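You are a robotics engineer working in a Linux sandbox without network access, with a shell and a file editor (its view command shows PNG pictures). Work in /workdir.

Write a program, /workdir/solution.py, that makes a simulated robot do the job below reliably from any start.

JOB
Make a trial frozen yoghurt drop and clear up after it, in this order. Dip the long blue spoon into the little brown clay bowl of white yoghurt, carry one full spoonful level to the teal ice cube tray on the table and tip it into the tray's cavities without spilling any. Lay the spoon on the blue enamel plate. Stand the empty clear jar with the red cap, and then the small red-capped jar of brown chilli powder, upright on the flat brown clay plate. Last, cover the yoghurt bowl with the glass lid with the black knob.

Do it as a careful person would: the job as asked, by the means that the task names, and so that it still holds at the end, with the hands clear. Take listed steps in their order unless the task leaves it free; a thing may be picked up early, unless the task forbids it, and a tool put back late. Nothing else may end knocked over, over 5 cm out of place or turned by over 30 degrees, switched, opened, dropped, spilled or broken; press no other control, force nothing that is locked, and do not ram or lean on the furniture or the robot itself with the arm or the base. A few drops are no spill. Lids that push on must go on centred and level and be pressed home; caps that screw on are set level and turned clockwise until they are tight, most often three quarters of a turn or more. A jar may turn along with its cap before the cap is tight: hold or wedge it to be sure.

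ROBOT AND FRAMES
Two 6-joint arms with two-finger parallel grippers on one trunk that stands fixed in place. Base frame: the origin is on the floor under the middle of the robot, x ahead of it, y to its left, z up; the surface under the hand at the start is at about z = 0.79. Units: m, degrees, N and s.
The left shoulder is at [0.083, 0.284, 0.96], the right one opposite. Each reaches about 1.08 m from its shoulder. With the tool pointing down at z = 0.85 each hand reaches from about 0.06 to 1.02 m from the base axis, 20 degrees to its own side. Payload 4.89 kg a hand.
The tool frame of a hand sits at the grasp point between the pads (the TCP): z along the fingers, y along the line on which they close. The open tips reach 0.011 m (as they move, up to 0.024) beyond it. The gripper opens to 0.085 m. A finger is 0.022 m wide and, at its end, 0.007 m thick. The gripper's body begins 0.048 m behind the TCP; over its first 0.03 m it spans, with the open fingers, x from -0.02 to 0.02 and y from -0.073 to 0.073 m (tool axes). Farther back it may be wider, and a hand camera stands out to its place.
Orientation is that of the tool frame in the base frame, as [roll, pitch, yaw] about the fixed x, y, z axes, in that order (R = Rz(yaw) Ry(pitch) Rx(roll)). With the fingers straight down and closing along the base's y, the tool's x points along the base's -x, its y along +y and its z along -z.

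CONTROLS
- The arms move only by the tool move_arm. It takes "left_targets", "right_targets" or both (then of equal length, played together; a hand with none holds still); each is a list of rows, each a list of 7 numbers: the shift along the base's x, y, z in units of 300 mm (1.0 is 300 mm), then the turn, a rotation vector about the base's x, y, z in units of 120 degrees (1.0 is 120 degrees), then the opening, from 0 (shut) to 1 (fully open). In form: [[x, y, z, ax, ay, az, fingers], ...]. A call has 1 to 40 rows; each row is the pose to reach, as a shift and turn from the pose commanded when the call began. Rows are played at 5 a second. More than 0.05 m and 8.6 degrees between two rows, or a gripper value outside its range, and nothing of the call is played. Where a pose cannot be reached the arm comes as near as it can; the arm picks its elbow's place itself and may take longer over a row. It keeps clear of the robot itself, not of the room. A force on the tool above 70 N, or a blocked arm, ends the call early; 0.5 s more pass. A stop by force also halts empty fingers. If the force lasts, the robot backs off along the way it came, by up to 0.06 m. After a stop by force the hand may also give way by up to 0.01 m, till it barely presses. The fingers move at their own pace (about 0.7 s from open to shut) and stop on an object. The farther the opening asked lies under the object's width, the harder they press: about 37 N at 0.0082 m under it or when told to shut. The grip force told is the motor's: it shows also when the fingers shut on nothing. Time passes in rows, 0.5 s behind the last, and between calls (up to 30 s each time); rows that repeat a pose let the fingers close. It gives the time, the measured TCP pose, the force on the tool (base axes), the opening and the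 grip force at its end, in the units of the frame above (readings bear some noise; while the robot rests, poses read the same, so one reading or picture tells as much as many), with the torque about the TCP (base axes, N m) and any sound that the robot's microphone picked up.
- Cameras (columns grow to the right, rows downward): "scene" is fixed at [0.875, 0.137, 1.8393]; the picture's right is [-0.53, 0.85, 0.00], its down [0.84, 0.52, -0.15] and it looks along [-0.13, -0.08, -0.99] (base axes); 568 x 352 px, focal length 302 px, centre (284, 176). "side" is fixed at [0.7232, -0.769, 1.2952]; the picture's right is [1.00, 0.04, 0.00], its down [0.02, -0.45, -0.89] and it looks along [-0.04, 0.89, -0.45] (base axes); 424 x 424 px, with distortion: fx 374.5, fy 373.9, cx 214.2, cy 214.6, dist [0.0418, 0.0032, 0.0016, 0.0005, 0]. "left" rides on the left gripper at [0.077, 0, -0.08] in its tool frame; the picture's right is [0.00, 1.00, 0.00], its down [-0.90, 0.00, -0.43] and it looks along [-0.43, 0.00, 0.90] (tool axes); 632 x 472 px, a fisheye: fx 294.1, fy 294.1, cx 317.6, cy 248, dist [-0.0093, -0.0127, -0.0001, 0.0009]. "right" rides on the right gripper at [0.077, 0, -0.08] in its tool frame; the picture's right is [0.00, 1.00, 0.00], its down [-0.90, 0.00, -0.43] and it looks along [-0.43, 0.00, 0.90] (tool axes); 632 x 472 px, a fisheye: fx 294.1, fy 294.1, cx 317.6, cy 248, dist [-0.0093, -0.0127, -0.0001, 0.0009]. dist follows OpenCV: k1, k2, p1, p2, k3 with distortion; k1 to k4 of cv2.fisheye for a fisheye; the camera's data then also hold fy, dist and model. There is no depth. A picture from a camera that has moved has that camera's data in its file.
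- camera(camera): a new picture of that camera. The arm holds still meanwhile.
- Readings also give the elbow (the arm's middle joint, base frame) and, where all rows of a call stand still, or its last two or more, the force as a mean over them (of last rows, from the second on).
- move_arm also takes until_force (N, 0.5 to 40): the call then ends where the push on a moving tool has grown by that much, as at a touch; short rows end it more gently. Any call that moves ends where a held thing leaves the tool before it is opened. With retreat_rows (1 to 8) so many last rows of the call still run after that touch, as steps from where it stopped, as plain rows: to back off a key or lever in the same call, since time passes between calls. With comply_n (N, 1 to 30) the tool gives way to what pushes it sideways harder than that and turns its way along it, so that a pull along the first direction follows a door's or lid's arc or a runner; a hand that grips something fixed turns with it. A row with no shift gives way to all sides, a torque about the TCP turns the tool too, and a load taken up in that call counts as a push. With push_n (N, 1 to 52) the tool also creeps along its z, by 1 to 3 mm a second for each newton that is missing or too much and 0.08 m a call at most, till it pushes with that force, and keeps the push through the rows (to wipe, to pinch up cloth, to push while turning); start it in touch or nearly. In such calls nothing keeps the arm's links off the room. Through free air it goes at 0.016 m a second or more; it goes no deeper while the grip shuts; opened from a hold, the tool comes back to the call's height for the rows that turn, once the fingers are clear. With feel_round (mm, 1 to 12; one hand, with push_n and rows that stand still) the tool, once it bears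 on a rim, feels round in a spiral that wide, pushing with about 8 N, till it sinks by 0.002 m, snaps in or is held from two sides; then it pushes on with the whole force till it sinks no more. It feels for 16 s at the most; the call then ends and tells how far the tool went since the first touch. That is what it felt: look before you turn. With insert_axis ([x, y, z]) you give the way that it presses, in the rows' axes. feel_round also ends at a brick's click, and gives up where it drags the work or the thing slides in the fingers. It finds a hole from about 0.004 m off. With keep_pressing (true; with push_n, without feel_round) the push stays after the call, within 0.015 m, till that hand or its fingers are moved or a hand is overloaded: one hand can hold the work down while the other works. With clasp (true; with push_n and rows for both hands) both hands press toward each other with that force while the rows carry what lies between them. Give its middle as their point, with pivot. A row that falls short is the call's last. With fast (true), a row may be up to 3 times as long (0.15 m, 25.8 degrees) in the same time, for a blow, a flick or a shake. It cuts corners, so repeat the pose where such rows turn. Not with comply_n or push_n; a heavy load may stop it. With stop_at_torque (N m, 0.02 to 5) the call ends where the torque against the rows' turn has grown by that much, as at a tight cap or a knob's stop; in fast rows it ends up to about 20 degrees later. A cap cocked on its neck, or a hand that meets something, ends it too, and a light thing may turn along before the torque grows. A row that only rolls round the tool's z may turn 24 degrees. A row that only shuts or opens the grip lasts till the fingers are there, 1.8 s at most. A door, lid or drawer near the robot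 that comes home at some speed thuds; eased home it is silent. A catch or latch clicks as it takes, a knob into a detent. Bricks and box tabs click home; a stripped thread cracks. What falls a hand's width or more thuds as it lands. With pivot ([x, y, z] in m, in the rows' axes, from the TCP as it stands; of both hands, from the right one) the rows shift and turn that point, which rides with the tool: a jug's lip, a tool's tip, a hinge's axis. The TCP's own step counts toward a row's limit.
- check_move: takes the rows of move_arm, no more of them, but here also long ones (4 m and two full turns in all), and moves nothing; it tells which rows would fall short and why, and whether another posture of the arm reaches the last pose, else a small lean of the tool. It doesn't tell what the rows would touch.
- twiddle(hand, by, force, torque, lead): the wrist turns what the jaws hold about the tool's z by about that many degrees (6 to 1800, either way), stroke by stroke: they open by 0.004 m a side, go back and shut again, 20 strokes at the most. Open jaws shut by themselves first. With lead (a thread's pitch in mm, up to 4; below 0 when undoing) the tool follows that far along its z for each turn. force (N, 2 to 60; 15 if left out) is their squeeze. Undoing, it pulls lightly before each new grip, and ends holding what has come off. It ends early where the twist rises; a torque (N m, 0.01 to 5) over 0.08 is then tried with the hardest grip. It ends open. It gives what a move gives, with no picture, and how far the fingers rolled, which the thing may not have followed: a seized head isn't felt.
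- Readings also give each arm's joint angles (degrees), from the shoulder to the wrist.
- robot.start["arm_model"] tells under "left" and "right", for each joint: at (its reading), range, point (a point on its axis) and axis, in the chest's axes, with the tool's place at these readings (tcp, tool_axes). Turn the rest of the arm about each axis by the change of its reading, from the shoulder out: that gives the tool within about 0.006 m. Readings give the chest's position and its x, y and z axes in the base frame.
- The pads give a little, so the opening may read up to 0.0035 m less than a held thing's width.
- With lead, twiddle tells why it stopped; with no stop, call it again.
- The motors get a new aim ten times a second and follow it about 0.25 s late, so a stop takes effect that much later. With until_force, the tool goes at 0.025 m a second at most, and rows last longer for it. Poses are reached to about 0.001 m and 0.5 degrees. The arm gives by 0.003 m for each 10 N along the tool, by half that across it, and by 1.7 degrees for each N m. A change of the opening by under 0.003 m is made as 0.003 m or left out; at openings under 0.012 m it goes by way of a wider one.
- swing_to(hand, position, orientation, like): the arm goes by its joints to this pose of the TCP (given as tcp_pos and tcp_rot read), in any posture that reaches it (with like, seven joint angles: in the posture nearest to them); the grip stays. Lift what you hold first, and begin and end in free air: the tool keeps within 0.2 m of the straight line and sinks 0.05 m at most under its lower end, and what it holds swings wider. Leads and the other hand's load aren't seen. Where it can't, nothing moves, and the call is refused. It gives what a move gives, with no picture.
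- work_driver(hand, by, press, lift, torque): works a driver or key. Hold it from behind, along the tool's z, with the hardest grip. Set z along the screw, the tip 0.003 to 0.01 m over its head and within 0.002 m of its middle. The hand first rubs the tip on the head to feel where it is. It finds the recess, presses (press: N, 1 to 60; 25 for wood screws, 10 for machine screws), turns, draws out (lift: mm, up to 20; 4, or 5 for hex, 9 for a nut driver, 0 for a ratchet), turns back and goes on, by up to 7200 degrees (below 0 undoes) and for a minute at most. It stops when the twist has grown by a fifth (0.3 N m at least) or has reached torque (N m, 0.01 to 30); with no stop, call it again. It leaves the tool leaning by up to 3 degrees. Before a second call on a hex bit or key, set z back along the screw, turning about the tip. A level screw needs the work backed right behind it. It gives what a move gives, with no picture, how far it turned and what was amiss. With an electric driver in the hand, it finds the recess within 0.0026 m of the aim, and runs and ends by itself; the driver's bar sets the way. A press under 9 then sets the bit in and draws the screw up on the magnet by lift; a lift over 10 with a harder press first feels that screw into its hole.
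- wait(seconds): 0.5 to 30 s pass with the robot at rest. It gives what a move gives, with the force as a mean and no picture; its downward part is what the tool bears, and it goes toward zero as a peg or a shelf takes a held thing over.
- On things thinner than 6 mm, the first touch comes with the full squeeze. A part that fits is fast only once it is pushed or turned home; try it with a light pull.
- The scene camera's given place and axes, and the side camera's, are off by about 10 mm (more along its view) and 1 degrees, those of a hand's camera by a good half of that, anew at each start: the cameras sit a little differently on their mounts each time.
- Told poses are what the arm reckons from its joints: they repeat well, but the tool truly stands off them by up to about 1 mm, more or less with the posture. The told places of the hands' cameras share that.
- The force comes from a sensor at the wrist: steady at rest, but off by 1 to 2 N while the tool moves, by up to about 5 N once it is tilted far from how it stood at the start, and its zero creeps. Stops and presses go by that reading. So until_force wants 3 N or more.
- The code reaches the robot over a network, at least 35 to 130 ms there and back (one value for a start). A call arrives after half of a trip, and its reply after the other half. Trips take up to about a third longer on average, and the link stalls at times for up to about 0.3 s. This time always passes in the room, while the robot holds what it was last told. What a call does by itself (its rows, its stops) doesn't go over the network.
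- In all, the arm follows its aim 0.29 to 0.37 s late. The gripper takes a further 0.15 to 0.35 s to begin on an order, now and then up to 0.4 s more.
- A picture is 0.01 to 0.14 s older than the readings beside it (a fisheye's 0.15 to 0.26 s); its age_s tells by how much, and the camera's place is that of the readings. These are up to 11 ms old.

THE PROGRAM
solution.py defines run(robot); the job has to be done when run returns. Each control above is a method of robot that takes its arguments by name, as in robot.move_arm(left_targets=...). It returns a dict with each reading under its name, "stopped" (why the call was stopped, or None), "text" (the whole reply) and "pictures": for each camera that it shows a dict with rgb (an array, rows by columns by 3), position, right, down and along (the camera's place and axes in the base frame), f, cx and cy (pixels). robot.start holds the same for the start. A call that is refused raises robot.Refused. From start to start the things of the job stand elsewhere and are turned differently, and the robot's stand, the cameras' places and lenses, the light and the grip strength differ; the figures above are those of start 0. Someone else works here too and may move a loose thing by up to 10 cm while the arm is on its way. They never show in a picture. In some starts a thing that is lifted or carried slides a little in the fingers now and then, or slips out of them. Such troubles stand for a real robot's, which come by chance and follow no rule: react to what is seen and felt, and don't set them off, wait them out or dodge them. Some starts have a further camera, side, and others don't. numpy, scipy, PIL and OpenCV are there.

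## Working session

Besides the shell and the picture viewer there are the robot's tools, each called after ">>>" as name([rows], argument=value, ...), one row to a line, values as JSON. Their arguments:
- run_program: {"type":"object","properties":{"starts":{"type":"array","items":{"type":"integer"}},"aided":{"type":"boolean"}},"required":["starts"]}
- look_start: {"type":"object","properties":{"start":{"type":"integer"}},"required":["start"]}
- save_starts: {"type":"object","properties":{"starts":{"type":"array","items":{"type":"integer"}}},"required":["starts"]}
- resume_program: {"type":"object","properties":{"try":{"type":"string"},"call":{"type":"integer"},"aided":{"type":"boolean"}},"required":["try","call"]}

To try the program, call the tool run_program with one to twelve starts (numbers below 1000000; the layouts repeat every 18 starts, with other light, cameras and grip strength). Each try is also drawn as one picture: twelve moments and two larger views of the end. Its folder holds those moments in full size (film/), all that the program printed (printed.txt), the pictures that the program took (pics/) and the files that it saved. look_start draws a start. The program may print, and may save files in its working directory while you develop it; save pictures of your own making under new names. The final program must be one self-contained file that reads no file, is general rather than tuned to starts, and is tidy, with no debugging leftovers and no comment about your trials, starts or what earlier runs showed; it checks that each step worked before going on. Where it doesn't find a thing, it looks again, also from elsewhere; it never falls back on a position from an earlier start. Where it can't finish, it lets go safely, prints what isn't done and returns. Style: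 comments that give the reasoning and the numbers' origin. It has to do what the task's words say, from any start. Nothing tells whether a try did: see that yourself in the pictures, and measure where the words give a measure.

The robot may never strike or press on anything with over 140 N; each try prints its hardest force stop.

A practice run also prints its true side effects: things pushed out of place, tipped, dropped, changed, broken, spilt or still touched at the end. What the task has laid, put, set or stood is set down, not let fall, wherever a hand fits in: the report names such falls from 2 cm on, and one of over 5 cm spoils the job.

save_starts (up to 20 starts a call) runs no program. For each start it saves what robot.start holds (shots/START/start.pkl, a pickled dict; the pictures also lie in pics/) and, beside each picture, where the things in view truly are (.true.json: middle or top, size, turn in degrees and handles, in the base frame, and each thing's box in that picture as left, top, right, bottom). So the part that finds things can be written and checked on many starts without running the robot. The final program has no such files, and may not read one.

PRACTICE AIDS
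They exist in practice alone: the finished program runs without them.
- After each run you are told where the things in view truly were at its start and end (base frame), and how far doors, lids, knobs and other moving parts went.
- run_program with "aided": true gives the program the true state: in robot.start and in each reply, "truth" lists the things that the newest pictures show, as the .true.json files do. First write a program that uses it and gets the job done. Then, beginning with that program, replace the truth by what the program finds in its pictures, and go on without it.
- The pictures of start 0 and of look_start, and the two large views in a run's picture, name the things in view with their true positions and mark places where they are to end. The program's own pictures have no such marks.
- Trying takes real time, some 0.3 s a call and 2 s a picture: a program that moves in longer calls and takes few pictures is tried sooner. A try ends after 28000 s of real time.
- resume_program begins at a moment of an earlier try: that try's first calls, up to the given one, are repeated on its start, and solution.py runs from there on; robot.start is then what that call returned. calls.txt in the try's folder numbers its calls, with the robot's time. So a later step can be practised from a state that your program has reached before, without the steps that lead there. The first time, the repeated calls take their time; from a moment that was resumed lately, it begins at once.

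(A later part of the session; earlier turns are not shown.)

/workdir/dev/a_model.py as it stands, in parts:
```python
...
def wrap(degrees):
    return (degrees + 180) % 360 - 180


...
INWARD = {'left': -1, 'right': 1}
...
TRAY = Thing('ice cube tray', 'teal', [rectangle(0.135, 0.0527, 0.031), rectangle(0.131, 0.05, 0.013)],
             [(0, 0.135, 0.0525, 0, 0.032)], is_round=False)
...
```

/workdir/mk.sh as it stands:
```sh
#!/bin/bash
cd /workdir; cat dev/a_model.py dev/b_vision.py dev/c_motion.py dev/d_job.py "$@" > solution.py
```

```bash
cd /workdir; cat dev/c_motion.py
```

```text
# ------------------------------------------------------ moving and looking

ROOM = 0.02         # clearance kept on the way
TIGHT = 0.003       # least clearance at a grip or a set-down
LIFT = 0.04         # carrying height: clears a plate's rim, and a fall from it harms nothing
STAND_OFF = 0.07    # from here, a hand has a last look at what it is about to take


def mirrored(hand, pose):
    """A pose written for the left hand, for either hand."""
    return np.multiply(pose, (1, -INWARD[hand], 1, -INWARD[hand], 1))


def backed(pose, by=STAND_OFF):
    return shifted(pose, -by * tool_axes(pose)[..., 2])


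def gap_between(balls, others):
    """Least gap between each pose's balls and a fixed set of others."""
    gaps = np.full(balls.shape[:2], np.inf)
    for radius in np.unique(others[:, 3]):
        apart = cKDTree(others[others[:, 3] == radius, :3]).query(balls[..., :3])[0]
        gaps = np.minimum(gaps, apart - radius - balls[..., 3])
    return gaps.min(1)


class Rig:
    """The robot, and what it knows of the table."""

    REST = (0.42, 0.58, 1.08, -40, 0)       # beside the table's end, out of the overhead view
    # Turned and tilted every way, to tell a camera's shift from its turn; all above the jars.
    CALIBRATION = ((0.6, 0.23, 1.0, -105, 10), (0.62, 0.24, 1.03, -35, 20),
                   (0.58, 0.24, 0.99, 25, -20), (0.6, 0.27, 1.0, 95, 0))
    LOOKOUTS = ((0.5, 0.22, 1.08, 0, 0), (0.78, 0.25, 1.06, 0, 10))

    def __init__(self, robot):
        self.robot, self.reading = robot, robot.start
        self.opening = {hand: FULL_OPENING for hand in HANDS}       # as last ordered
        self.mounts = {camera: np.zeros(6) for camera in ('scene', *HANDS)}
        self.places, self.holds, self.views, self.cloth = {}, {}, {}, None

    # Readings

    def rotation(self, hand):
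        return Rotation.from_euler('xyz', self.reading[hand + '_tcp_rot'], degrees=True).as_matrix()

    def pose(self, hand):
        tool = self.rotation(hand)
        lean = np.degrees(np.arctan2(-tool[2, 0], -tool[2, 2]))
        return unwound(hand, [*self.reading[hand + '_tcp_pos'], bearing(tool[:, 1]) - 90, lean])

    def width(self, hand):
        return self.reading[hand + '_gripper_width']

    # Checking moves beforehand

    def balls(self, hand, poses, hold, opening):
        """Balls round the arm, followed by points round what it holds."""
        balls = arm_balls(hand, poses, opening)
        if hold is None:
            return balls
        places = hold.place_from(np.atleast_2d(poses))
        points = places[:, None, :3] + hold.thing.footprint() @ axes(places).transpose(0, 2, 1)
        return np.concatenate([balls, np.pad(points, ((0, 0), (0, 0), (0, 1)))], 1)

    def swept(self, hand, rows):
        """All balls of an arm, as it is now, along these rows."""
        return self.balls(hand, rows, self.holds.get(hand), self.width(hand)).reshape(-1, 4)

    def clearance(self, hand, poses, hold, opening, ignore=(), avoid=None):
        """Free room round the arm and its load in each pose; -1 where it is out of reach."""
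        balls = self.balls(hand, poses, hold, opening)
        centres, radii = balls[..., :3], balls[..., 3]
        gaps = np.where(radii > 0.015, centres[..., 2] - TABLE, 1.0)      # only tips go down to the table
        # Tall chairs stand along both sides of the table, from where its round end ends.
        (front, right), (_, left) = self.cloth.min(0), self.cloth.max(0)
        inside = np.minimum(centres[..., 1] - right, left - centres[..., 1]) + 0.04
        gaps = np.minimum(gaps, np.maximum(inside, front + 0.47 - centres[..., 0]))
        for thing, place in self.places.items():
            if thing not in ignore and not (hold and hold.thing is thing):
                gaps = np.minimum(gaps, distance_to(thing, place, centres))
        gaps = (gaps - radii).min(1)
        if avoid is not None:
            gaps = np.minimum(gaps, gap_between(balls, avoid) - ROOM)
        return np.where(solve_arm(hand, poses)[0] > 0, gaps, -1.0)

    def route(self, hand, goal):
        """Corner poses of the lowest, most direct clear way to the goal."""
        start, goal = self.pose(hand), unwound(hand, goal)
        hold, other = self.holds.get(hand), self.swept(OTHER[hand], self.pose(OTHER[hand]))
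        lowest = max(start[2], goal[2])
        if hold is None and length(goal[:2] - start[:2]) > 0.15:
            lowest = max(lowest, TABLE + 0.21)          # an empty hand crosses above the jars
        for rise, pull in itertools.product((0, 0.025, 0.05, 0.1, 0.15, 0.2), (0, 0.15, 0.4, 0.8)):
            corners = [start, start.copy(), goal.copy(), goal]
            for corner in corners[1:3]:                 # at mid-reach, the arm gets higher
                corner[:2] += pull * (mirrored(hand, self.LOOKOUTS[0]) - corner)[:2]
                corner[2] = lowest + rise
            rows = np.vstack([start, line(*corners, step=0.015, turn=4)])
            gaps = self.clearance(hand, rows, hold, self.width(hand), avoid=other)
            wanted = np.full(len(rows), ROOM)           # near a tight end, just no tighter than there
            for end in (0, -1):
                near = length(rows[:, :3] - rows[end, :3]) + 0.003 * abs(rows[:, 3] - rows[end, 3])
                wanted = np.minimum(wanted, max(gaps[end], -0.01) - 0.002 + 0.1 * near)
            if (gaps[1:] >= wanted[1:]).all():
                return corners
        raise NoWay(f'no clear way for the {hand} hand')

    # Moving

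    def play(self, rows, **options):
        """Run rows of poses, given by hand. Gives whether a touch ended the move."""
        count = max(len(poses) for poses in rows.values())
        for first in range(0, count, 40):
            targets = {}
            for hand, poses in rows.items():
                poses = np.array(poses, float)[np.arange(first, min(first + 40, count)).clip(0, len(poses) - 1)]
                turns = Rotation.from_matrix(tool_axes(poses) @ self.rotation(hand).T).as_rotvec(degrees=True)
                targets[hand + '_targets'] = np.c_[(poses[:, :3] - self.pose(hand)[:3]) / 0.3, turns / 120,
                                                   np.full(len(poses), self.opening[hand] / FULL_OPENING)].tolist()
            try:
                self.reading = self.robot.move_arm(**targets, **options)
            except self.robot.Refused as refusal:
                raise Trouble(f'a move was refused: {refusal}') from refusal
            self.check_holds()
            if self.reading['stopped']:
                if 'until_force' in options:
                    return True
                raise Trouble(f"a move was {self.reading['stopped']}")
        for hand, poses in rows.items():
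            miss = self.pose(hand) - poses[-1]
            if length(miss[:3]) > 0.01 or length(wrap(miss[3:])) > 4:
                raise Trouble(f'the {hand} hand fell short of its aim')
        return False

    def check_holds(self):
        """Pads that have closed well past a thing's width have lost it."""
        for hand, hold in list(self.holds.items()):
            if self.width(hand) < 0.45 * hold.thing.grip.width:
                del self.holds[hand]
                raise Trouble(f'the {hold.thing.name} slipped out of the hand')

    def go(self, hand, *poses, step=0.04, turn=7.0, **options):
        """Straight through these poses, for short moves that were checked as part of a plan."""
        corners = [self.pose(hand), *unwound(hand, poses)]
        return self.play({hand: line(*corners, step=step, turn=turn)}, **options)

    def travel(self, hand, goal, **pace):
        self.play({hand: line(*self.route(hand, goal), **pace)})

    def feel(self, hand, pose, step=0.002):
        """Creep toward a pose and stop at the first touch (the sensor needs over 3 N)."""
        return self.go(hand, pose, step=step, until_force=4.5)

    def set_fingers(self, hand, opening):
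        self.opening[hand] = opening
        self.reading = self.robot.move_arm(**{hand + '_targets': [[0] * 6 + [opening / FULL_OPENING]] * 2})

    def rest(self, hand):
        goal = mirrored(hand, self.REST)
        if length(self.pose(hand)[:3] - goal[:3]) > 0.01:
            self.travel(hand, goal)

    def both_to(self, pose):
        """Both hands to mirrored poses high above everything."""
        self.play({hand: line(self.pose(hand), mirrored(hand, pose)) for hand in HANDS})

    # Looking

    def look(self, cameras=('scene', *HANDS)):
        """New views. A picture is up to 0.26 s old, so the arms first stand a moment."""
        self.reading = self.robot.wait(seconds=0.5)
        self.check_holds()
        arms = {hand: (self.pose(hand), self.width(hand)) for hand in HANDS}
        self.views = {camera: View(camera, self.robot.camera(camera=camera)['pictures'][camera],
                                   self.mounts[camera], arms) for camera in cameras}
        return list(self.views.values())

    def survey(self):
        """Calibrate the cameras, then find the cloth and everything on it."""
        views = []
        for pose in self.CALIBRATION:
            self.both_to(pose)
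            views += self.look(HANDS)
        self.both_to(self.REST)
        views += self.look(['scene'])
        self.mounts = calibrate(views)
        self.cloth = find_cloth(views[-1])
        self.find(*THINGS)

    def on_cloth(self, place):
        """How far inside the cloth's edge a place lies."""
        return cv2.pointPolygonTest(self.cloth, (float(place[0]), float(place[1])), True)

    def recognise(self, thing):
        """Whether the latest views show the thing; its place is brought up to date."""
        views, known = list(self.views.values()), self.places.get(thing)
        fits = [] if known is None else [fit_standing(thing, views, known)]
        for view in views:
            if fits and max(quality for _, quality in fits) > SURE:
                break
            fits += [fit_standing(thing, views, place)
                     for place in candidates(thing, view, TABLE if known is None else known[2], self.cloth)]
        place, quality = max(fits, key=lambda item: item[1], default=(None, 0))
        if quality < LIKELY:
            return False
        if thing is LID:
            place[3] = lid_heading(views, place)
        self.places[thing] = place
        return True

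    def glance(self, *things):
        """Look from where the hands are: whether all these things are seen.
        The jars are followed too, as they are tall enough to get in a hand's way."""
        self.look()
        for jar in (EMPTY_JAR, CHILLI_JAR):
            if jar in self.places and jar not in things:
                self.recognise(jar)
        return all([self.recognise(thing) for thing in things])

    def find(self, *things):
        """Look for the things, from elsewhere with a free hand if need be."""
        lookouts = itertools.product(self.LOOKOUTS + (self.REST,), [h for h in HANDS if h not in self.holds])
        while True:
            self.glance()
            things = [thing for thing in things if not self.recognise(thing)]
            if not things:
                return
            pose, hand = next(lookouts, (None, None))
            if hand is None:
                raise Trouble(f'the {things[0].name} is nowhere to be seen')
            with contextlib.suppress(NoWay):
                self.travel(hand, mirrored(hand, pose))

    def has_stayed(self, thing, tolerance):
        """Look again: whether the thing is still where it was last seen."""
        before = self.places[thing]
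        if not self.glance(thing):
            return False
        change = self.places[thing] - before
        turned = 0 if thing.is_round else abs(wrap(2 * change[3])) / 2
        return length(change[:2]) + 0.1 * np.radians(turned) < tolerance
```

```bash
cd /workdir; cat dev/d_job.py; cat dev/z_debug.py
```

```text
# ------------------------------------------------- picking up, setting down

class Handler(Rig):
    """Takes things and sets them down."""

    def best_pose(self, hand, poses, hold, ignore, cost=0.0):
        """Of several poses to grip or release in, the one with the most room and reach to spare."""
        poses, grip = unwound(hand, poses), hold.thing.grip
        stages = [poses, raised(poses, LIFT), backed(poses)]
        room = np.min([self.clearance(hand, stage, None, grip.opening, (hold.thing, *ignore))
                       for stage in stages], 0)
        spare = np.min([solve_arm(hand, stage)[0] for stage in stages], 0)
        twist = abs(poses[:, 3] - bearing(poses[:, :3] - ARM_BASE[hand]))
        # A millimetre of room counts like a degree of joint travel, until there is plenty of each.
        merit = 1000 * np.minimum(room, 0.025) + np.minimum(spare, 15) - 0.05 * twist - cost
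        merit[room < TIGHT] = -np.inf
        return poses[merit.argmax()] if np.isfinite(merit.max()) else None

    def grips(self, thing, place, hands=HANDS):
        """The possible ways (hand, hold) to take a thing from a place, the best first."""
        turns = [0] if thing.grip.flat else np.arange(0, 360, 10)
        hands = sorted(hands, key=lambda hand: abs(length(place[:3] - ARM_BASE[hand]) - 0.6))
        for lean, hand in itertools.product(thing.grip.leans, hands):
            holds = [Hold(thing, thing.grip.point, turn, lean) for turn in turns]
            pose = self.best_pose(hand, [hold.pose_for(place) for hold in holds], holds[0], ())
            if pose is not None:
                yield hand, Hold(thing, thing.grip.point, wrap(pose[3] - place[3]), lean)

    def release_pose(self, hand, hold, spots, support=None):
        """The best pose that brings the held thing to one of the spots (places, costs)."""
        places, cost = spots
        poses = hold.pose_for(places)
        room = self.clearance(hand, poses, hold, hold.thing.grip.width, [support])
        cost = np.where(room > 0, cost - 1000 * np.minimum(room, 0.01), np.inf)
        return self.best_pose(hand, poses, hold, [support], cost)

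    def pick(self, thing, serves):
        """Pick the thing up, if possible so that serves(hand, hold). Gives the hand."""
        for _ in range(4):
            self.find(thing)
            place = self.places[thing]
            options = list(self.grips(thing, place))
            if not options:
                raise Trouble(f'no hand can get at the {thing.name}')
            hand, hold = next((option for option in options if serves(*option)), options[0])
            self.rest(OTHER[hand])
            self.opening[hand] = thing.grip.opening
            self.travel(hand, backed(hold.pose_for(place)))
            if self.has_stayed(thing, 0.012) and self.close_on(hand, hold):
                self.go(hand, raised(self.pose(hand), LIFT), step=0.012)
                return hand
        raise Trouble(f'the {thing.name} could not be gripped')

    def close_on(self, hand, hold):
        """From the stand-off: go in, make sure the thing is between the pads, and shut them."""
        thing, grip = hold.thing, hold.thing.grip
        if not grip.flat:
            hold.turn = wrap(self.pose(hand)[3] - self.places[thing][3])
        pose = hold.pose_for(self.places[thing])
        self.go(hand, backed(pose, 0.055))
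        blocked = self.feel(hand, raised(pose, 0.005) if grip.flat else pose, step=0.005)
        if not blocked and self.has_stayed(thing, 0.008):
            if grip.flat:
                # The handle is 7 mm thin, so the tips go right down to the table,
                # and back by what they grow in shutting plus half a millimetre.
                self.feel(hand, raised(pose, -0.01), step=0.0015)
                growth = fingertip(grip.width) - fingertip(grip.opening)
                self.go(hand, np.r_[pose[:2], self.pose(hand)[2] + growth + 0.0003, pose[3:]])
            self.set_fingers(hand, 0)
            if abs(self.width(hand) - grip.width) < 0.007:
                self.holds[hand] = hold
                del self.places[thing]
                return True
            self.set_fingers(hand, grip.opening)
        self.go(hand, backed(pose), step=0.015)
        return False

    def put(self, hand, spots, support=None):
        """Set the held thing down at one of spots(), on the support if there is one."""
        hold = self.holds[hand]
        for _ in range(4):
            pose = self.release_pose(hand, hold, spots(), support)
            if pose is None:
                raise Trouble(f'there is no place in reach for the {hold.thing.name}')
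            self.travel(hand, raised(pose, LIFT), step=0.025, turn=5)
            if support is None:
                break
            before = self.places[support]
            if self.has_stayed(support, 0.008):
                pose[:2] += self.places[support][:2] - before[:2]
                break
            self.find(support)
        else:
            raise Trouble(f'the {support.name} does not stay in place')
        self.go(hand, raised(pose, 0.025))
        if not (self.feel(hand, raised(pose, 0.008), step=0.004) or self.feel(hand, raised(pose, -0.015), 0.0015)):
            self.go(hand, raised(pose, LIFT), step=0.012)
            raise Trouble(f'nothing was felt under the {hold.thing.name}')
        self.let_go(hand)

    def let_go(self, hand):
        hold, pose = self.holds.pop(hand), self.pose(hand)
        self.set_fingers(hand, hold.thing.grip.opening)
        self.places[hold.thing] = hold.place_from(pose) * (1, 1, 1, 1, 0)
        self.go(hand, backed(pose), step=0.015)

    def free_spots(self, thing, near):
        """Open places on the cloth, in every heading, the nearest to a point first."""
        points = grid(WORK_AREA, TABLE, 0.025).reshape(-1, 3)
        size = length(thing.footprint()).max()
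        room = np.min([distance_to(other, place, points) for other, place in self.places.items()]
                      + [[self.on_cloth(point) - size for point in points]], 0)
        points = points[room > min(size, 0.04) + 0.035]
        for point in points[np.argsort(length(points[:, :2] - near[:2]))]:
            yield np.array([[*point, heading, 0] for heading in range(0, 360, 20)]), 0.0

    def fetch(self, thing, serves):
        """Get the thing into a hand so that serves(hand, hold), and give that hand.
        Where one arm can't reach both ends, the thing changes hands by way of the table."""
        for _ in range(3):
            hand = next((h for h, hold in self.holds.items() if hold.thing is thing), None) or self.pick(thing, serves)
            hold = self.holds[hand]
            if serves(hand, hold):
                return hand
            takers = [(h, lean) for h in HANDS for lean in thing.grip.leans
                      if serves(h, Hold(thing, thing.grip.point, 0, lean))]
            if not takers:
                break
            # Aim well inside the taker's reach, on its line to where the thing is now.
            base, here = ARM_BASE[takers[0][0]], self.pose(hand)[:3]
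            for spots in itertools.islice(self.free_spots(thing, base + 0.8 * toward(bearing(here - base))), 80):
                pose = self.release_pose(hand, hold, spots)
                if pose is not None and any((h, other.lean) in takers
                                            for h, other in self.grips(thing, hold.place_from(pose))):
                    self.put(hand, lambda: spots)
                    break
            else:
                break
        raise Trouble(f'the {thing.name} cannot be brought where it is needed')


# ----------------------------------------------------------------- the job

SPOON_TIP = (0.1385, 0, 0)      # the front edge of the spoon's underside
SPOON_LIP = (0.1385, 0, 0.006)  # the edge that the yoghurt runs off
# The scoop, one row each: the tip's distance past the bowl's middle, its height over the table,
# and the spoon's downward slope. The tip follows the bowl's floor 3 mm above it, as flat as the
# handle over the near rim allows. It then rises briskly, as yoghurt drains off a slow spoon.
SCOOP = np.array([(-0.005, 0.047, 31), (-0.005, 0.032, 31), (-0.005, 0.02, 31), (-0.003, 0.011, 29.5),
                  (0.008, 0.009, 26), (0.022, 0.0095, 22), (0.034, 0.014, 17), (0.042, 0.021, 12.5),
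                  (0.042, 0.055, 5), (0.04, 0.068, 0), (0.04, 0.068, 0)])
FULL_SPOON = 0.028              # rim under yoghurt: 0.04 m goes with a heaped 21 ml
CAVITY_PITCH = 0.0353
PLATE_FLOOR = 0.007
JAR_GAP = 0.009


class Job(Handler):
    """The steps of the job; each ends with a check and may be called again after trouble."""

    def __init__(self, robot):
        super().__init__(robot)
        self.loaded = self.tipped = False

    # The yoghurt drop

    def scoop_rows(self, hold, heading):
        centre = self.places[BOWL][:3]
        places = [[*(centre + along * toward(heading) + (0, 0, z)), heading, -slope] for along, z, slope in SCOOP]
        return hold.pose_for(np.array(places), SPOON_TIP)

    def scoop_heading(self, hand, hold):
        """Preferably across the table, so that the other hand sees the spoon from the side."""
        for heading in sorted(range(-180, 180, 10), key=lambda h: abs(wrap(h - 70 * INWARD[hand]))):
            if self.clearance(hand, self.scoop_rows(hold, heading), hold, SPOON.grip.width, [BOWL]).min() > 0.012:
                return heading
        return None

    def tipping_rows(self, hold, along, heading, steepest):
        """Tip the spoon about its lip, which sinks to 11 mm above the tray's middle line."""
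        tray = self.places[TRAY]
        x, y, z = tray[:3] + along * toward(wrap(2 * tray[3]) / 2)
        places = [[x, y, z + max(0.043, 0.07 - 0.001 * slope), heading, -slope]
                  for slope in np.linspace(0, steepest, 16)]
        return hold.pose_for(np.array(places), SPOON_LIP)

    def tipping_plan(self, hand, hold):
        """Thick yoghurt only leaves a nearly upright spoon, so take the steepest tip in reach.
        It runs off both corners of the lip: set aslant over a crossing of the tray's ribs,
        each corner is over the middle of a cavity and far from the tray's edge."""
        def cost(plan):
            along, heading, steepest = plan
            return 200 * abs(along) + abs((heading - self.places[TRAY][3]) % 90 - 45) - 4 * steepest

        crossings = CAVITY_PITCH * np.arange(-2.5, 3)
        for plan in sorted(itertools.product(crossings, range(-180, 180, 5), (88, 84, 80)), key=cost):
            rows = self.tipping_rows(hold, *plan)
            if (solve_arm(hand, np.vstack([rows, raised(rows[-1], 0.02)]))[0].min() > 5
                    and self.clearance(hand, rows, hold, SPOON.grip.width, [TRAY]).min() > ROOM):
                return plan
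        return None

    def can_make_drop(self, hand, hold):
        return self.scoop_heading(hand, hold) is not None and self.tipping_plan(hand, hold) is not None

    def watch(self, worker, rows):
        """Bring the other hand's camera close to the spoon's bowl, clear of the rows to come."""
        hand, spoon = OTHER[worker], self.holds[worker].place_from(self.pose(worker))
        target = in_room(spoon, (0.11, 0, 0))
        options = np.array(list(itertools.product((0.09, 0.13, 0.18, 0.24), (0.07, 0.11, 0.16), range(0, 360, 10))))
        away, above, heading = options.T
        poses = unwound(hand, np.c_[target - away[:, None] * toward(heading) + above[:, None] * (0, 0, 1),
                                    heading, np.full(len(options), 20)])
        busy = self.swept(worker, np.vstack([self.pose(worker), rows]))
        room = self.clearance(hand, poses, None, FULL_OPENING, avoid=busy)
        cost = away + above + 0.12 * abs(toward(heading) @ toward(spoon[3]))       # near, and side-on
        self.opening[hand] = FULL_OPENING
        for index in [i for i in np.argsort(cost) if room[i] > ROOM][:6]:
            with contextlib.suppress(NoWay):
                return self.travel(hand, poses[index])
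        raise Trouble('the spoon cannot be watched from anywhere')

    def measure_spoon(self, hand):
        """Measure how the spoon really sits in the fingers: it may have slid or sagged."""
        hold, pose = self.holds[hand], self.pose(hand)

        def held(numbers):
            return Hold(SPOON, (numbers[0], 0, hold.point[2]), 0, numbers[1])

        fits = []
        for slide, sag in itertools.product((0, -0.015, 0.015), (0, 6, -6, 12, 18)):
            fits.append(fit(SPOON, [self.views[h] for h in HANDS], lambda n: held(n).place_from(pose),
                            (hold.point[0] + slide, hold.lean + sag)))
            if fits[-1][1] > SURE:
                break
        numbers, quality = max(fits, key=lambda item: item[1])
        if quality < LIKELY:
            raise Trouble('the spoon is not seen in the hand')
        self.holds[hand] = held(numbers)

    def spoon_load(self, hand):
        return covered_length(self.views[OTHER[hand]], self.holds[hand].place_from(self.pose(hand)))

    def scoop(self, hand):
        for _ in range(4):
            heading = self.scoop_heading(hand, self.holds[hand])
            if heading is None:
                raise Trouble('the spoon cannot get into the bowl')
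            rows = self.scoop_rows(self.holds[hand], heading)
            if length(self.pose(hand)[:3] - rows[-1, :3]) > 0.02:
                self.rest(OTHER[hand])
            self.travel(hand, rows[-1], step=0.03, turn=6)
            self.watch(hand, rows)
            if not self.has_stayed(BOWL, 0.012):
                self.find(BOWL)
                continue
            self.measure_spoon(hand)
            self.go(hand, self.scoop_rows(self.holds[hand], heading)[0], step=0.02)
            if not self.has_stayed(BOWL, 0.004):
                self.go(hand, rows[-1], step=0.02)
                continue
            self.measure_spoon(hand)
            self.play({hand: self.scoop_rows(self.holds[hand], heading)}, fast=True)
            self.glance(TRAY)
            self.measure_spoon(hand)
            if self.spoon_load(hand) >= FULL_SPOON:
                return
        raise Trouble('the spoon does not come up full')

    def carry_and_tip(self, hand):
        for _ in range(4):
            plan = self.tipping_plan(hand, self.holds[hand])
            if plan is None:
                raise Trouble('the spoon cannot be tipped over the tray')
            rows = self.tipping_rows(self.holds[hand], *plan)
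            try:
                self.travel(hand, rows[0], step=0.025, turn=5)
            except NoWay:
                self.rest(OTHER[hand])
                self.travel(hand, rows[0], step=0.025, turn=5)
            self.watch(hand, rows)
            if not self.has_stayed(TRAY, 0.012):
                self.find(TRAY)
                continue
            self.measure_spoon(hand)
            rows = self.tipping_rows(self.holds[hand], *plan)
            # Let it run off, then jog the last bead off the lip.
            down, up = rows[-1], raised(rows[-1], 0.02)
            self.tipped = True
            self.play({hand: [*rows, *[down] * 5, up, up, down, down, up, up, down, down]})
            self.play({hand: rows[::-1]})
            self.glance(TRAY)
            self.measure_spoon(hand)
            if self.spoon_load(hand) < 0.008:
                return
        raise Trouble('the yoghurt does not leave the spoon')

    def make_drop(self):
        if not self.holds:
            self.loaded = False
        hand = self.fetch(SPOON, self.can_make_drop)
        if not self.loaded:
            self.find(BOWL, TRAY)
            self.scoop(hand)
            self.loaded = True
        self.carry_and_tip(hand)
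        self.loaded = False

    # Clearing up

    def bring(self, thing, spots, support):
        self.find(support)
        hand = self.fetch(thing, lambda h, hold: self.release_pose(h, hold, spots(), support) is not None)
        self.rest(OTHER[hand])
        self.put(hand, spots, support)

    def spoon_spots(self):
        """The spoon is longer than the plate is wide: its bowl goes inside, its handle
        over the rim. Drawn back by 0.04 m, its centre of mass is over the plate's middle."""
        options = list(itertools.product((0.04, 0.05, 0.06, 0.075), range(0, 360, 5)))
        centre = self.places[BLUE_PLATE][:3] + (0, 0, 0.02)
        return (np.array([[*(centre - back * toward(heading)), heading, 0] for back, heading in options]),
                np.array([1000 * back for back, _ in options]))

    def lay_spoon(self):
        self.bring(SPOON, self.spoon_spots, BLUE_PLATE)

    def jar_spots(self, jar):
        """Both jars stand in a row through the plate's flat middle, the empty one on the far side."""
        centre = self.places[CLAY_PLATE][:3] + (0, 0, PLATE_FLOOR)
        if jar is EMPTY_JAR:
            base = min(ARM_BASE.values(), key=lambda point: length(point - centre))
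            points = [centre + (0.025 + JAR_GAP / 2) * toward(bearing(centre - base))]
        else:
            points = np.r_[self.places[EMPTY_JAR][:2], centre[2]] + circle(0.034 + 0.025 + JAR_GAP, 0)[::3]
            points = points[np.argsort(length(points - centre))[:7]]
        places = np.array([[*point, heading, 0] for point in points for heading in range(0, 360, 10)])
        return places, 2000 * length(places[:, :3] - centre)

    def stand_jar(self, jar):
        self.bring(jar, lambda: self.jar_spots(jar), CLAY_PLATE)
        self.find(jar, CLAY_PLATE)
        if length(self.places[jar][:2] - self.places[CLAY_PLATE][:2]) > 0.055:
            raise Trouble(f'the {jar.name} is not on the flat of the plate')

    def lid_spots(self):
        """The bowl's rim goes 11 mm up into the lid's dome."""
        centre = self.places[BOWL][:3] + (0, 0, 0.03)
        return np.array([[*centre, heading, 0] for heading in range(0, 360, 10)]), 0.0

    def cover_bowl(self):
        self.bring(LID, self.lid_spots, BOWL)
        self.find(LID)
        if length(self.places[LID][:2] - self.places[BOWL][:2]) > 0.012:
            raise Trouble('the lid is off the middle of the bowl')

    def clear_hands(self):
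        for hand in HANDS:
            self.rest(hand)


def run(robot):
    job = Job(robot)
    steps = [('find the things', job.survey),
             ('tip a spoonful of yoghurt into the tray', job.make_drop),
             ('lay the spoon on the enamel plate', job.lay_spoon),
             ('stand the empty jar on the clay plate', lambda: job.stand_jar(EMPTY_JAR)),
             ('stand the chilli jar on the clay plate', lambda: job.stand_jar(CHILLI_JAR)),
             ('cover the bowl with the lid', job.cover_bowl),
             ('take the hands away', job.clear_hands)]
    for name, step in steps:
        try:
            step()
        except Trouble as trouble:
            print(f'Trouble while trying to {name}: {trouble}.')
            return
    print('The job is done.')


# ======== development logging (not part of the final program)
import pickle, time
np.set_printoptions(suppress=True, linewidth=200, precision=4)
_NAMES={SPOON:'enamel spoon',BOWL:'nut bowl',TRAY:'ice cube tray',BLUE_PLATE:'enamel plate',CLAY_PLATE:'clay plate',EMPTY_JAR:'small jar',CHILLI_JAR:'chilli powder jar',LID:'slow cooker lid'}
_T={}; _N=[0]; _P={}; _Q=[]
class _Spy:
    def __init__(s,r): s.r=r; s.start=r.start; s.Refused=r.Refused
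    def wait(s,**k): return s.r.wait(**k)
    def move_arm(s,**k):
        l=s.r.move_arm(**k)
        for h in HANDS:
            if h+'_targets' in k: print('  t',l['time'],h,len(k[h+'_targets']),l[h+'_tcp_pos'],l[h+'_tcp_rot'],'F',l[h+'_force'],'T',l[h+'_torque'],'w',l[h+'_gripper_width'],l[h+'_finger_force'],(l['stopped'] or '')[:150],*[x for x in l['text'].split('\n') if x.split(':')[0] not in l or 'sound' in x])
        return l
    def camera(s,camera):
        l=s.r.camera(camera=camera); _P[camera]=l['pictures'][camera]
        for t in l.get('truth') or []: _T[t['name']]=t
        return l
def _wrap(cls,name,after=None):
    f=getattr(cls,name)
    def g(self,*a,**k):
        if not after: print(name,*[x.name if isinstance(x,Thing) else x for x in a if isinstance(x,(Thing,str))])
        r=f(self,*a,**k)
        if after: after(self,r,*a)
        return r
    setattr(cls,name,g)
def _looked(self,r,*a):
    _N[0]+=1; print(' look',_N[0])
    if SAVE: pickle.dump(dict(pics={c:_P[c] for c in self.views},arms={h:(self.pose(h),self.width(h)) for h in HANDS},truth=dict(_T),mounts=self.mounts,cloth=self.cloth,time=self.reading['time'],
        places={t.name:p for t,p in self.places.items()},holds={h:(o.thing.name,o.point,o.turn,o.lean) for h,o in self.holds.items()}),open('v%03d.pkl'%_N[0],'wb'))
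_fit=fit
def fit(*a,**k):
    r=_fit(*a,**k); _Q.append(round(float(r[1]),2)); return r
def _rec(self,r,th):
    t=_T.get(_NAMES[th]); p=self.places.get(th)
    print('   see',th.name,r,p,_Q,'' if t is None or p is None else 'err %s yaw %.1f tilt %s z %s'%((1000*(p[:2]-t['centre'][:2])).round(1),wrap(2*(p[3]-t['yaw']))/2,t['tilt'],t['foot_top_z'])); _Q.clear()
def _ms(self,r,h):
    t=_T.get('enamel spoon'); print('   held',self.holds[h].point,self.holds[h].lean,self.holds[h].place_from(self.pose(h)),_Q,t and (t['centre'],t['yaw'],t['tilt'],t['foot_top_z'])); _Q.clear()
_wrap(Rig,'look',_looked); _wrap(Rig,'recognise',_rec); _wrap(Job,'measure_spoon',_ms); _wrap(Job,'spoon_load',lambda s,r,h:print('   load',r))
for _n in ('pick','put','close_on','let_go','fetch'): _wrap(Handler,_n)
for _n in ('scoop','carry_and_tip','watch'): _wrap(Job,_n)
_wrap(Rig,'survey',lambda s,r:print('mounts',s.mounts,'cloth',s.cloth.min(0),s.cloth.max(0)))
SAVE=True
_run=run
def run(robot):
    _run(_Spy(robot))
    for t in robot.camera(camera='scene').get('truth') or []: print(t)
```

```bash
cd /workdir; cat tmp/mock.py; cat tmp/common.py; ls runs shots | head -60
```

```text
exec(open('tmp/common.py').read()); exec(open('dev/c_motion.py').read()); exec(open('dev/d_job.py').read())
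import sys
class Fake:
    class Refused(Exception): pass
    def __init__(s,i,seed):
        st=pickle.load(open(f'shots/{i}/start.pkl','rb')); s.S,T=start(i); s.l={k:v for k,v in st.items() if k!='pictures'}; s.start=dict(s.l); s.t=0
        s.T={th:np.array([*T[n]['centre'][:2],TABLE,T[n]['yaw'] if not th.is_round or th is LID else 0,0]) for th,n in NAMES.items()}; s.cloth=find_cloth(s.S[0]); s.note=''
        if seed:
            g=np.random.default_rng(seed*100+i); th=THINGS[g.integers(8)]
            for _ in range(200):
                p=shifted(s.T[th],g.uniform(0.04,0.1)*toward(g.uniform(0,360))); F=in_room(p,th.footprint())
                if min(distance_to(o,q,F).min() for o,q in s.T.items() if o is not th)>0.01 and min(cv2.pointPolygonTest(s.cloth,(float(f[0]),float(f[1])),True) for f in F)>0.02:
                    s.note=f'{th.name} by {(p-s.T[th])[:2].round(2)}'; s.T[th]=p; break
    def wait(s,seconds): s.t+=seconds+0.6; s.l['stopped']=None; return dict(s.l)
    def move_arm(s,**k):
        s.l['stopped']=None; n=0
        for h in HANDS:
            if h+'_targets' not in k: continue
            r=np.array(k[h+'_targets']); n=len(r); assert n<=40
            f=3 if k.get('fast') else 1
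            assert length(np.diff(np.vstack([[0,0,0],r[:,:3]]),axis=0)).max()*0.3<=0.05*f,'step'
            Rs=Rotation.from_rotvec(np.vstack([[0,0,0],r[:,3:6]])*120,degrees=True); assert np.degrees((Rs[1:]*Rs[:-1].inv()).magnitude()).max()<=8.6*f,'turn'
            s.l[h+'_tcp_pos']=list(np.array(s.l[h+'_tcp_pos'])+0.3*r[-1,:3]); s.l[h+'_tcp_rot']=(Rs[-1]*Rotation.from_euler('xyz',s.l[h+'_tcp_rot'],degrees=True)).as_euler('xyz',degrees=True)
            p=pose_of(s.l,h); assert solve_arm(h,p)[0]>-3,('reach',p)
            if r[-1,6]>0: s.l[h+'_gripper_width']=r[-1,6]*0.085
            elif h not in s.job.holds: s.l[h+'_gripper_width']=min([t for t in THINGS if t.grip],key=lambda t:length(in_room(s.T[t],t.grip.point)-p[:3])).grip.width; s.log.append(f'{h[0]}+{p.round(2)[[0,1,3,4]].tolist()}')
            if h in s.job.holds:
                o=s.job.holds[h]; s.T[o.thing]=o.place_from(p)
                if 'until_force' in k and n>8: s.l['stopped']='touch'; s.l[h+'_tcp_pos'][2]+=0.015; s.T[o.thing][2]+=0.015; s.log.append(f'{h[0]}-{p.round(2)[[0,1,3]].tolist()}')
        s.t+=0.2*n+0.7; return dict(s.l)
RealJob=Job
class Job(RealJob):
    def __init__(s,r): super().__init__(r); r.job=s; r.log=[]
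    def look(s,c=None): s.reading=s.robot.wait(0.8); return []
    def survey(s):
        for p in s.CALIBRATION+(s.REST,): s.both_to(p); s.look()
        s.cloth=s.robot.cloth; s.find(*THINGS)
    def recognise(s,t,*a): s.places[t]=s.robot.T[t].copy(); return True
    def route(s,h,g):
        try: return super().route(h,g)
        except NoWay:
            if len(sys.argv)>4:
                P=np.array([s.pose(h),unwound(h,g)]); o=s.swept(OTHER[h],s.pose(OTHER[h])); print('\nNOWAY',h,P,s.clearance(h,P,s.holds.get(h),s.width(h)),s.clearance(h,P,s.holds.get(h),s.width(h),avoid=o),solve_arm(h,P)[0])
                P[:,2]=max(1.0,P[:,2].max()); L=line(*P); print(s.clearance(h,L,s.holds.get(h),s.width(h),avoid=o).round(3),solve_arm(h,L)[0].round())
            raise
    def measure_spoon(s,h): pass
    def spoon_load(s,h): return 0 if s.tipped else 0.04
    def tray_has_yoghurt(s,*a): return True
    def spoon_is_on_plate(s,*a): return True
    def carry_and_tip(s,h): s.robot.log.append(f'dip {s.pose(h)[3]:.0f} tip {np.round(s.tipping_plan(h,s.holds[h]),3).tolist()}'); super().carry_and_tip(h)
for seed in eval(sys.argv[1]):
  for i in eval(sys.argv[2]):
    r=Fake(i,seed); t=time.process_time(); print(seed,i,r.note,end=' '); run(r); print('    sim %.0f cpu %.0f'%(r.t,time.process_time()-t),*(r.log if len(sys.argv)>3 else [len(r.log)]),flush=True)
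exec(open('dev/a_model.py').read()); exec(open('dev/b_vision.py').read())
import pickle,json,glob,time
np.set_printoptions(suppress=True,linewidth=200,precision=4)
NAMES={SPOON:'enamel spoon',BOWL:'nut bowl',TRAY:'ice cube tray',BLUE_PLATE:'enamel plate',CLAY_PLATE:'clay plate',EMPTY_JAR:'small jar',CHILLI_JAR:'chilli powder jar',LID:'slow cooker lid'}
def pose_of(l,h):
    R=Rotation.from_euler('xyz',l[h+'_tcp_rot'],degrees=True).as_matrix()
    return np.array([*l[h+'_tcp_pos'],bearing(R[:,1])-90,np.degrees(np.arctan2(-R[2,0],-R[2,2]))])
def arms_of(l): return {h:(pose_of(l,h),l[h+'_gripper_width']) for h in HANDS}
def load(f):
    r,l=pickle.load(open(f,'rb')); c=list(r['pictures'])[0]; return View(c,r['pictures'][c],np.zeros(6),arms_of(l))
def start(i):
    st=pickle.load(open(f'shots/{i}/start.pkl','rb')); T={}
    for c in ('scene','left','right','side'): T.update({t['name']:t for t in json.load(open(f'shots/{i}/pics/000_{c}.true.json'))['things']})
    return [View(c,st['pictures'][c],np.zeros(6),arms_of(st)) for c in('scene','left','right')],T
def show(v,things=(),z=1):
    im=(v.rgb*200).clip(0,255); im[v.clear<0.5]=im[v.clear<0.5]*0.8+(0,50,0); im=im.astype(np.uint8)[...,::-1].copy()
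    if z!=1: im=cv2.resize(im,None,fx=z,fy=z,interpolation=cv2.INTER_CUBIC)
    for t,p in things:
        for u in ((v.project(in_room(p,np.array(t.rings))).reshape(-1,2)+0.5)*z-0.5): cv2.circle(im,tuple(np.round(u*8).astype(int).tolist()),4,(0,255,255),-1,cv2.LINE_AA,3)
    return im
def sheet(ims,n):
    H=max(i.shape[0] for i in ims); W=max(i.shape[1] for i in ims); ims=[np.pad(i,((0,H-i.shape[0]),(0,W-i.shape[1]),(0,0))) for i in ims]
    while len(ims)%n: ims.append(ims[0]*0)
    cv2.imwrite('tmp/m.png',np.vstack([np.hstack(ims[i:i+n]) for i in range(0,len(ims),n)]))
runs:
002_start0
003_start0
004_start0
005_start0
006_start0
007_start0
008_start0
009_start0
010_start0
011_start0
012_start0
013_start0
014_start0
015_start0
016_start0
017_start0
018_start0
019_start0

shots:
0
1
10
11
12
13
14
15
16
17
2
3
4
5
6
7
8
9
```

View /workdir/start0/pics/000_scene.png

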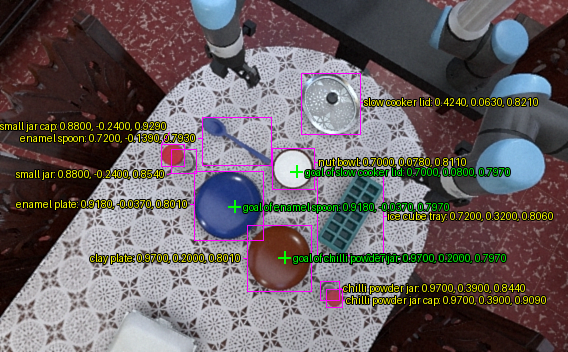

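```bash
cd /workdir; python - <<'E'
s=open('dev/d_job.py').read()
s=s.replace("""            return 200 * abs(along) + abs((heading - self.places[TRAY][3]) % 90 - 45) - 4 * steepest
""","""            swing = abs(wrap(heading - 70 * INWARD[hand]))      # from the scoop's heading
            return 200 * abs(along) + abs((heading - self.places[TRAY][3]) % 90 - 45) - 4 * steepest + 0.15 * swing
""")
open('dev/d_job.py','w').write(s)
E
python tmp/mock.py "[0]" "[0,1,2,3,11,15]" v; ./mk.sh dev/z_debug.py
```

```text
0 0  The job is done.
    sim 210 cpu 1 l+[0.72, -0.04, -90.0, -0.0] dip -70 tip [-0.088, -55.0, 88.0] l-[0.83, 0.07, -50.0] l+[0.88, -0.24, -40.0, 45.0] l-[1.0, 0.19, -10.0] l+[0.97, 0.39, 0.0, 15.0] l-[0.93, 0.21, -10.0] r+[0.42, 0.06, 51.0, -0.0] r-[0.7, 0.08, 80.0]
0 1  The job is done.
    sim 217 cpu 1 l+[0.67, -0.14, -90.0, -0.0] dip -70 tip [-0.088, -55.0, 88.0] l-[0.81, -0.06, -35.0] r+[0.83, -0.34, 10.0, 35.0] r-[0.95, 0.09, 30.0] l+[0.92, 0.29, 0.0, 15.0] l-[0.88, 0.11, -20.0] l+[0.4, -0.01, -50.0, -0.0] l-[0.7, 0.04, 0.0]
0 2  The job is done.
    sim 207 cpu 1 l+[0.78, -0.11, -188.0, -0.0] dip -70 tip [-0.088, -55.0, 88.0] l-[0.84, 0.02, -25.0] l+[0.88, -0.24, -40.0, 45.0] l-[1.0, 0.19, -10.0] l+[0.97, 0.39, 0.0, 15.0] l-[0.93, 0.21, -10.0] l+[0.45, 0.19, -28.0, -0.0] l-[0.68, 0.1, -30.0]
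0 3  The job is done.
    sim 203 cpu 1 l+[0.49, -0.1, 5.0, -0.0] dip -70 tip [-0.053, -50.0, 88.0] l-[0.8, 0.03, -30.0] l+[0.83, -0.24, -40.0, 35.0] l-[0.95, 0.19, -10.0] l+[0.92, 0.39, 0.0, -0.0] l-[0.88, 0.21, -10.0] l+[0.47, 0.06, -41.0, -0.0] l-[0.68, 0.12, -60.0]
0 11  The job is done.
    sim 211 cpu 1 l+[0.72, -0.04, -90.0, -0.0] dip -70 tip [-0.088, -55.0, 88.0] l-[0.84, 0.02, -25.0] l+[0.88, -0.24, -40.0, 45.0] l-[1.0, 0.19, -10.0] l+[0.97, 0.39, 0.0, 15.0] l-[0.93, 0.21, -10.0] r+[0.41, 0.11, 57.0, -0.0] r-[0.7, 0.08, 40.0]
0 15  The job is done.
    sim 205 cpu 1 l+[0.45, -0.12, 2.0, 0.0] dip -70 tip [-0.088, -55.0, 88.0] l-[0.84, 0.02, -25.0] l+[0.88, -0.24, -40.0, 45.0] l-[1.0, 0.19, -10.0] l+[0.97, 0.39, 0.0, 15.0] l-[0.93, 0.21, -10.0] l+[0.46, 0.12, -39.0, -0.0] l-[0.69, 0.16, -30.0]
```

>>> run_program(starts=[0], aided=true)

```text
start 0: the program ran to its end; ended at 181 s after 158 calls; force stops 0; side effects: none; picture: runs/020_start0/film.png
truly, at the start (base frame, m): enamel spoon middle [0.72, -0.139, 0.793], turned -90.0 degrees; nut bowl middle [0.7, 0.078, 0.811], turned -90.0 degrees; ice cube tray middle [0.72, 0.32, 0.806], turned 0.0 degrees; enamel plate middle [0.918, -0.037, 0.801], turned 89.0 degrees; small jar middle [0.88, -0.24, 0.854], turned -90.0 degrees; clay plate middle [0.97, 0.2, 0.801], turned -90.0 degrees; chilli powder jar middle [0.97, 0.39, 0.844], turned -90.0 degrees; slow cooker lid middle [0.424, 0.063, 0.821], turned -119.0 degrees; small jar cap middle [0.88, -0.24, 0.929], turned -90.0 degrees; chilli powder jar cap middle [0.97, 0.39, 0.909], turned -90.0 degrees
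truly, at the end (base frame, m): enamel spoon middle [0.871, -0.022, 0.813], turned -17.0 degrees; nut bowl middle [0.701, 0.077, 0.811], turned -90.0 degrees; ice cube tray middle [0.72, 0.32, 0.806], turned 0.0 degrees; enamel plate middle [0.918, -0.037, 0.801], turned 89.0 degrees; small jar middle [0.88, -0.24, 0.854], turned -90.0 degrees; clay plate middle [0.97, 0.2, 0.801], turned -90.0 degrees; chilli powder jar middle [0.97, 0.39, 0.844], turned -90.0 degrees; slow cooker lid middle [0.424, 0.063, 0.821], turned -119.0 degrees; small jar cap middle [0.88, -0.24, 0.929], turned -90.0 degrees
  0.79    0.      0.    ] [0.98] err [ 0.4 -1. ] yaw -90.0 tilt 0 z [0.79, 0.919]
  t 171.7 left 2 [0.8427, -0.2095, 0.9725] [-180.0, 45.0, 140.0] F [-1.6, -0.2, -2.4] T [-0.16, -0.36, 0.04] w 0.0847 0.1 
 look 29
   see chilli jar True [0.9704 0.3911 0.79   0.     0.    ] [1.0] err [0.4 1.1] yaw -90.0 tilt 0 z [0.79, 0.899]
   see empty jar True [ 0.8806 -0.2408  0.79    0.      0.    ] [0.95] err [ 0.6 -0.8] yaw -90.0 tilt 0 z [0.79, 0.919]
close_on left
  t 174.2 left 1 [0.8502, -0.2158, 0.9622] [-180.0, 44.9, 140.0] F [-1.1, -0.3, -2.0] T [-0.15, -0.27, 0.03] w 0.0847 0.0 
  t 177.4 left 12 [0.881, -0.2401, 0.9228] [180.0, 45.0, 140.0] F [-1.3, 0.1, -1.5] T [-0.13, -0.25, 0.02] w 0.0847 0.0 
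 look 30
   see chilli jar True [0.9704 0.3911 0.79   0.     0.    ] [1.0] err [0.4 1.1] yaw -90.0 tilt 0 z [0.79, 0.899]
   see empty jar False [ 0.8806 -0.2408  0.79    0.      0.    ] [0.35, 0.34, 0.29, 0.26, 0.33] err [ 0.6 -0.8] yaw -90.0 tilt 0 z [0.79, 0.919]
  t 180.9 left 5 [0.8428, -0.2091, 0.9725] [179.9, 45.2, 140.0] F [-1.6, 0.0, -2.0] T [-0.16, -0.32, 0.02] w 0.0847 0.1 
Trouble while trying to stand the empty jar on the clay plate: the empty jar could not be gripped.
{'name': 'enamel spoon', 'centre': [0.871, -0.022, 0.813], 'size': [0.277, 0.051, 0.007], 'yaw': -17.0, 'tilt': 3, 'foot_top_z': [0.803, 0.823]}
{'name': 'nut bowl', 'centre': [0.701, 0.077, 0.811], 'size': [0.136, 0.138, 0.041], 'yaw': -90.0, 'tilt': 0, 'foot_top_z': [0.79, 0.831]}
{'name': 'ice cube tray', 'centre': [0.72, 0.32, 0.806], 'size': [0.27, 0.105, 0.032], 'yaw': 0.0, 'tilt': 0, 'foot_top_z': [0.79, 0.822]}
{'name': 'enamel plate', 'centre': [0.918, -0.037, 0.801], 'size': [0.23, 0.23, 0.021], 'yaw': 89.0, 'tilt': 0, 'foot_top_z': [0.79, 0.811]}
{'name': 'small jar', 'centre': [0.88, -0.24, 0.854], 'size': [0.068, 0.068, 0.129], 'yaw': -90.0, 'tilt': 0, 'foot_top_z': [0.79, 0.919]}
{'name': 'clay plate', 'centre': [0.97, 0.2, 0.801], 'size': [0.21, 0.21, 0.021], 'yaw': -90.0, 'tilt': 0, 'foot_top_z': [0.79, 0.811]}
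{'name': 'chilli powder jar', 'centre': [0.97, 0.39, 0.844], 'size': [0.05, 0.05, 0.109], 'yaw': -90.0, 'tilt': 0, 'foot_top_z': [0.79, 0.899]}
{'name': 'slow cooker lid', 'centre': [0.424, 0.063, 0.821], 'size': [0.23, 0.191, 0.063], 'yaw': -119.0, 'tilt': 0, 'foot_top_z': [0.79, 0.853], 'handles': [[0.424, 0.063, 0.845]]}
{'name': 'small jar cap', 'centre': [0.88, -0.24, 0.929], 'size': [0.064, 0.061, 0.02], 'yaw': -90.0, 'tilt': 0, 'foot_top_z': [0.919, 0.939]}
```

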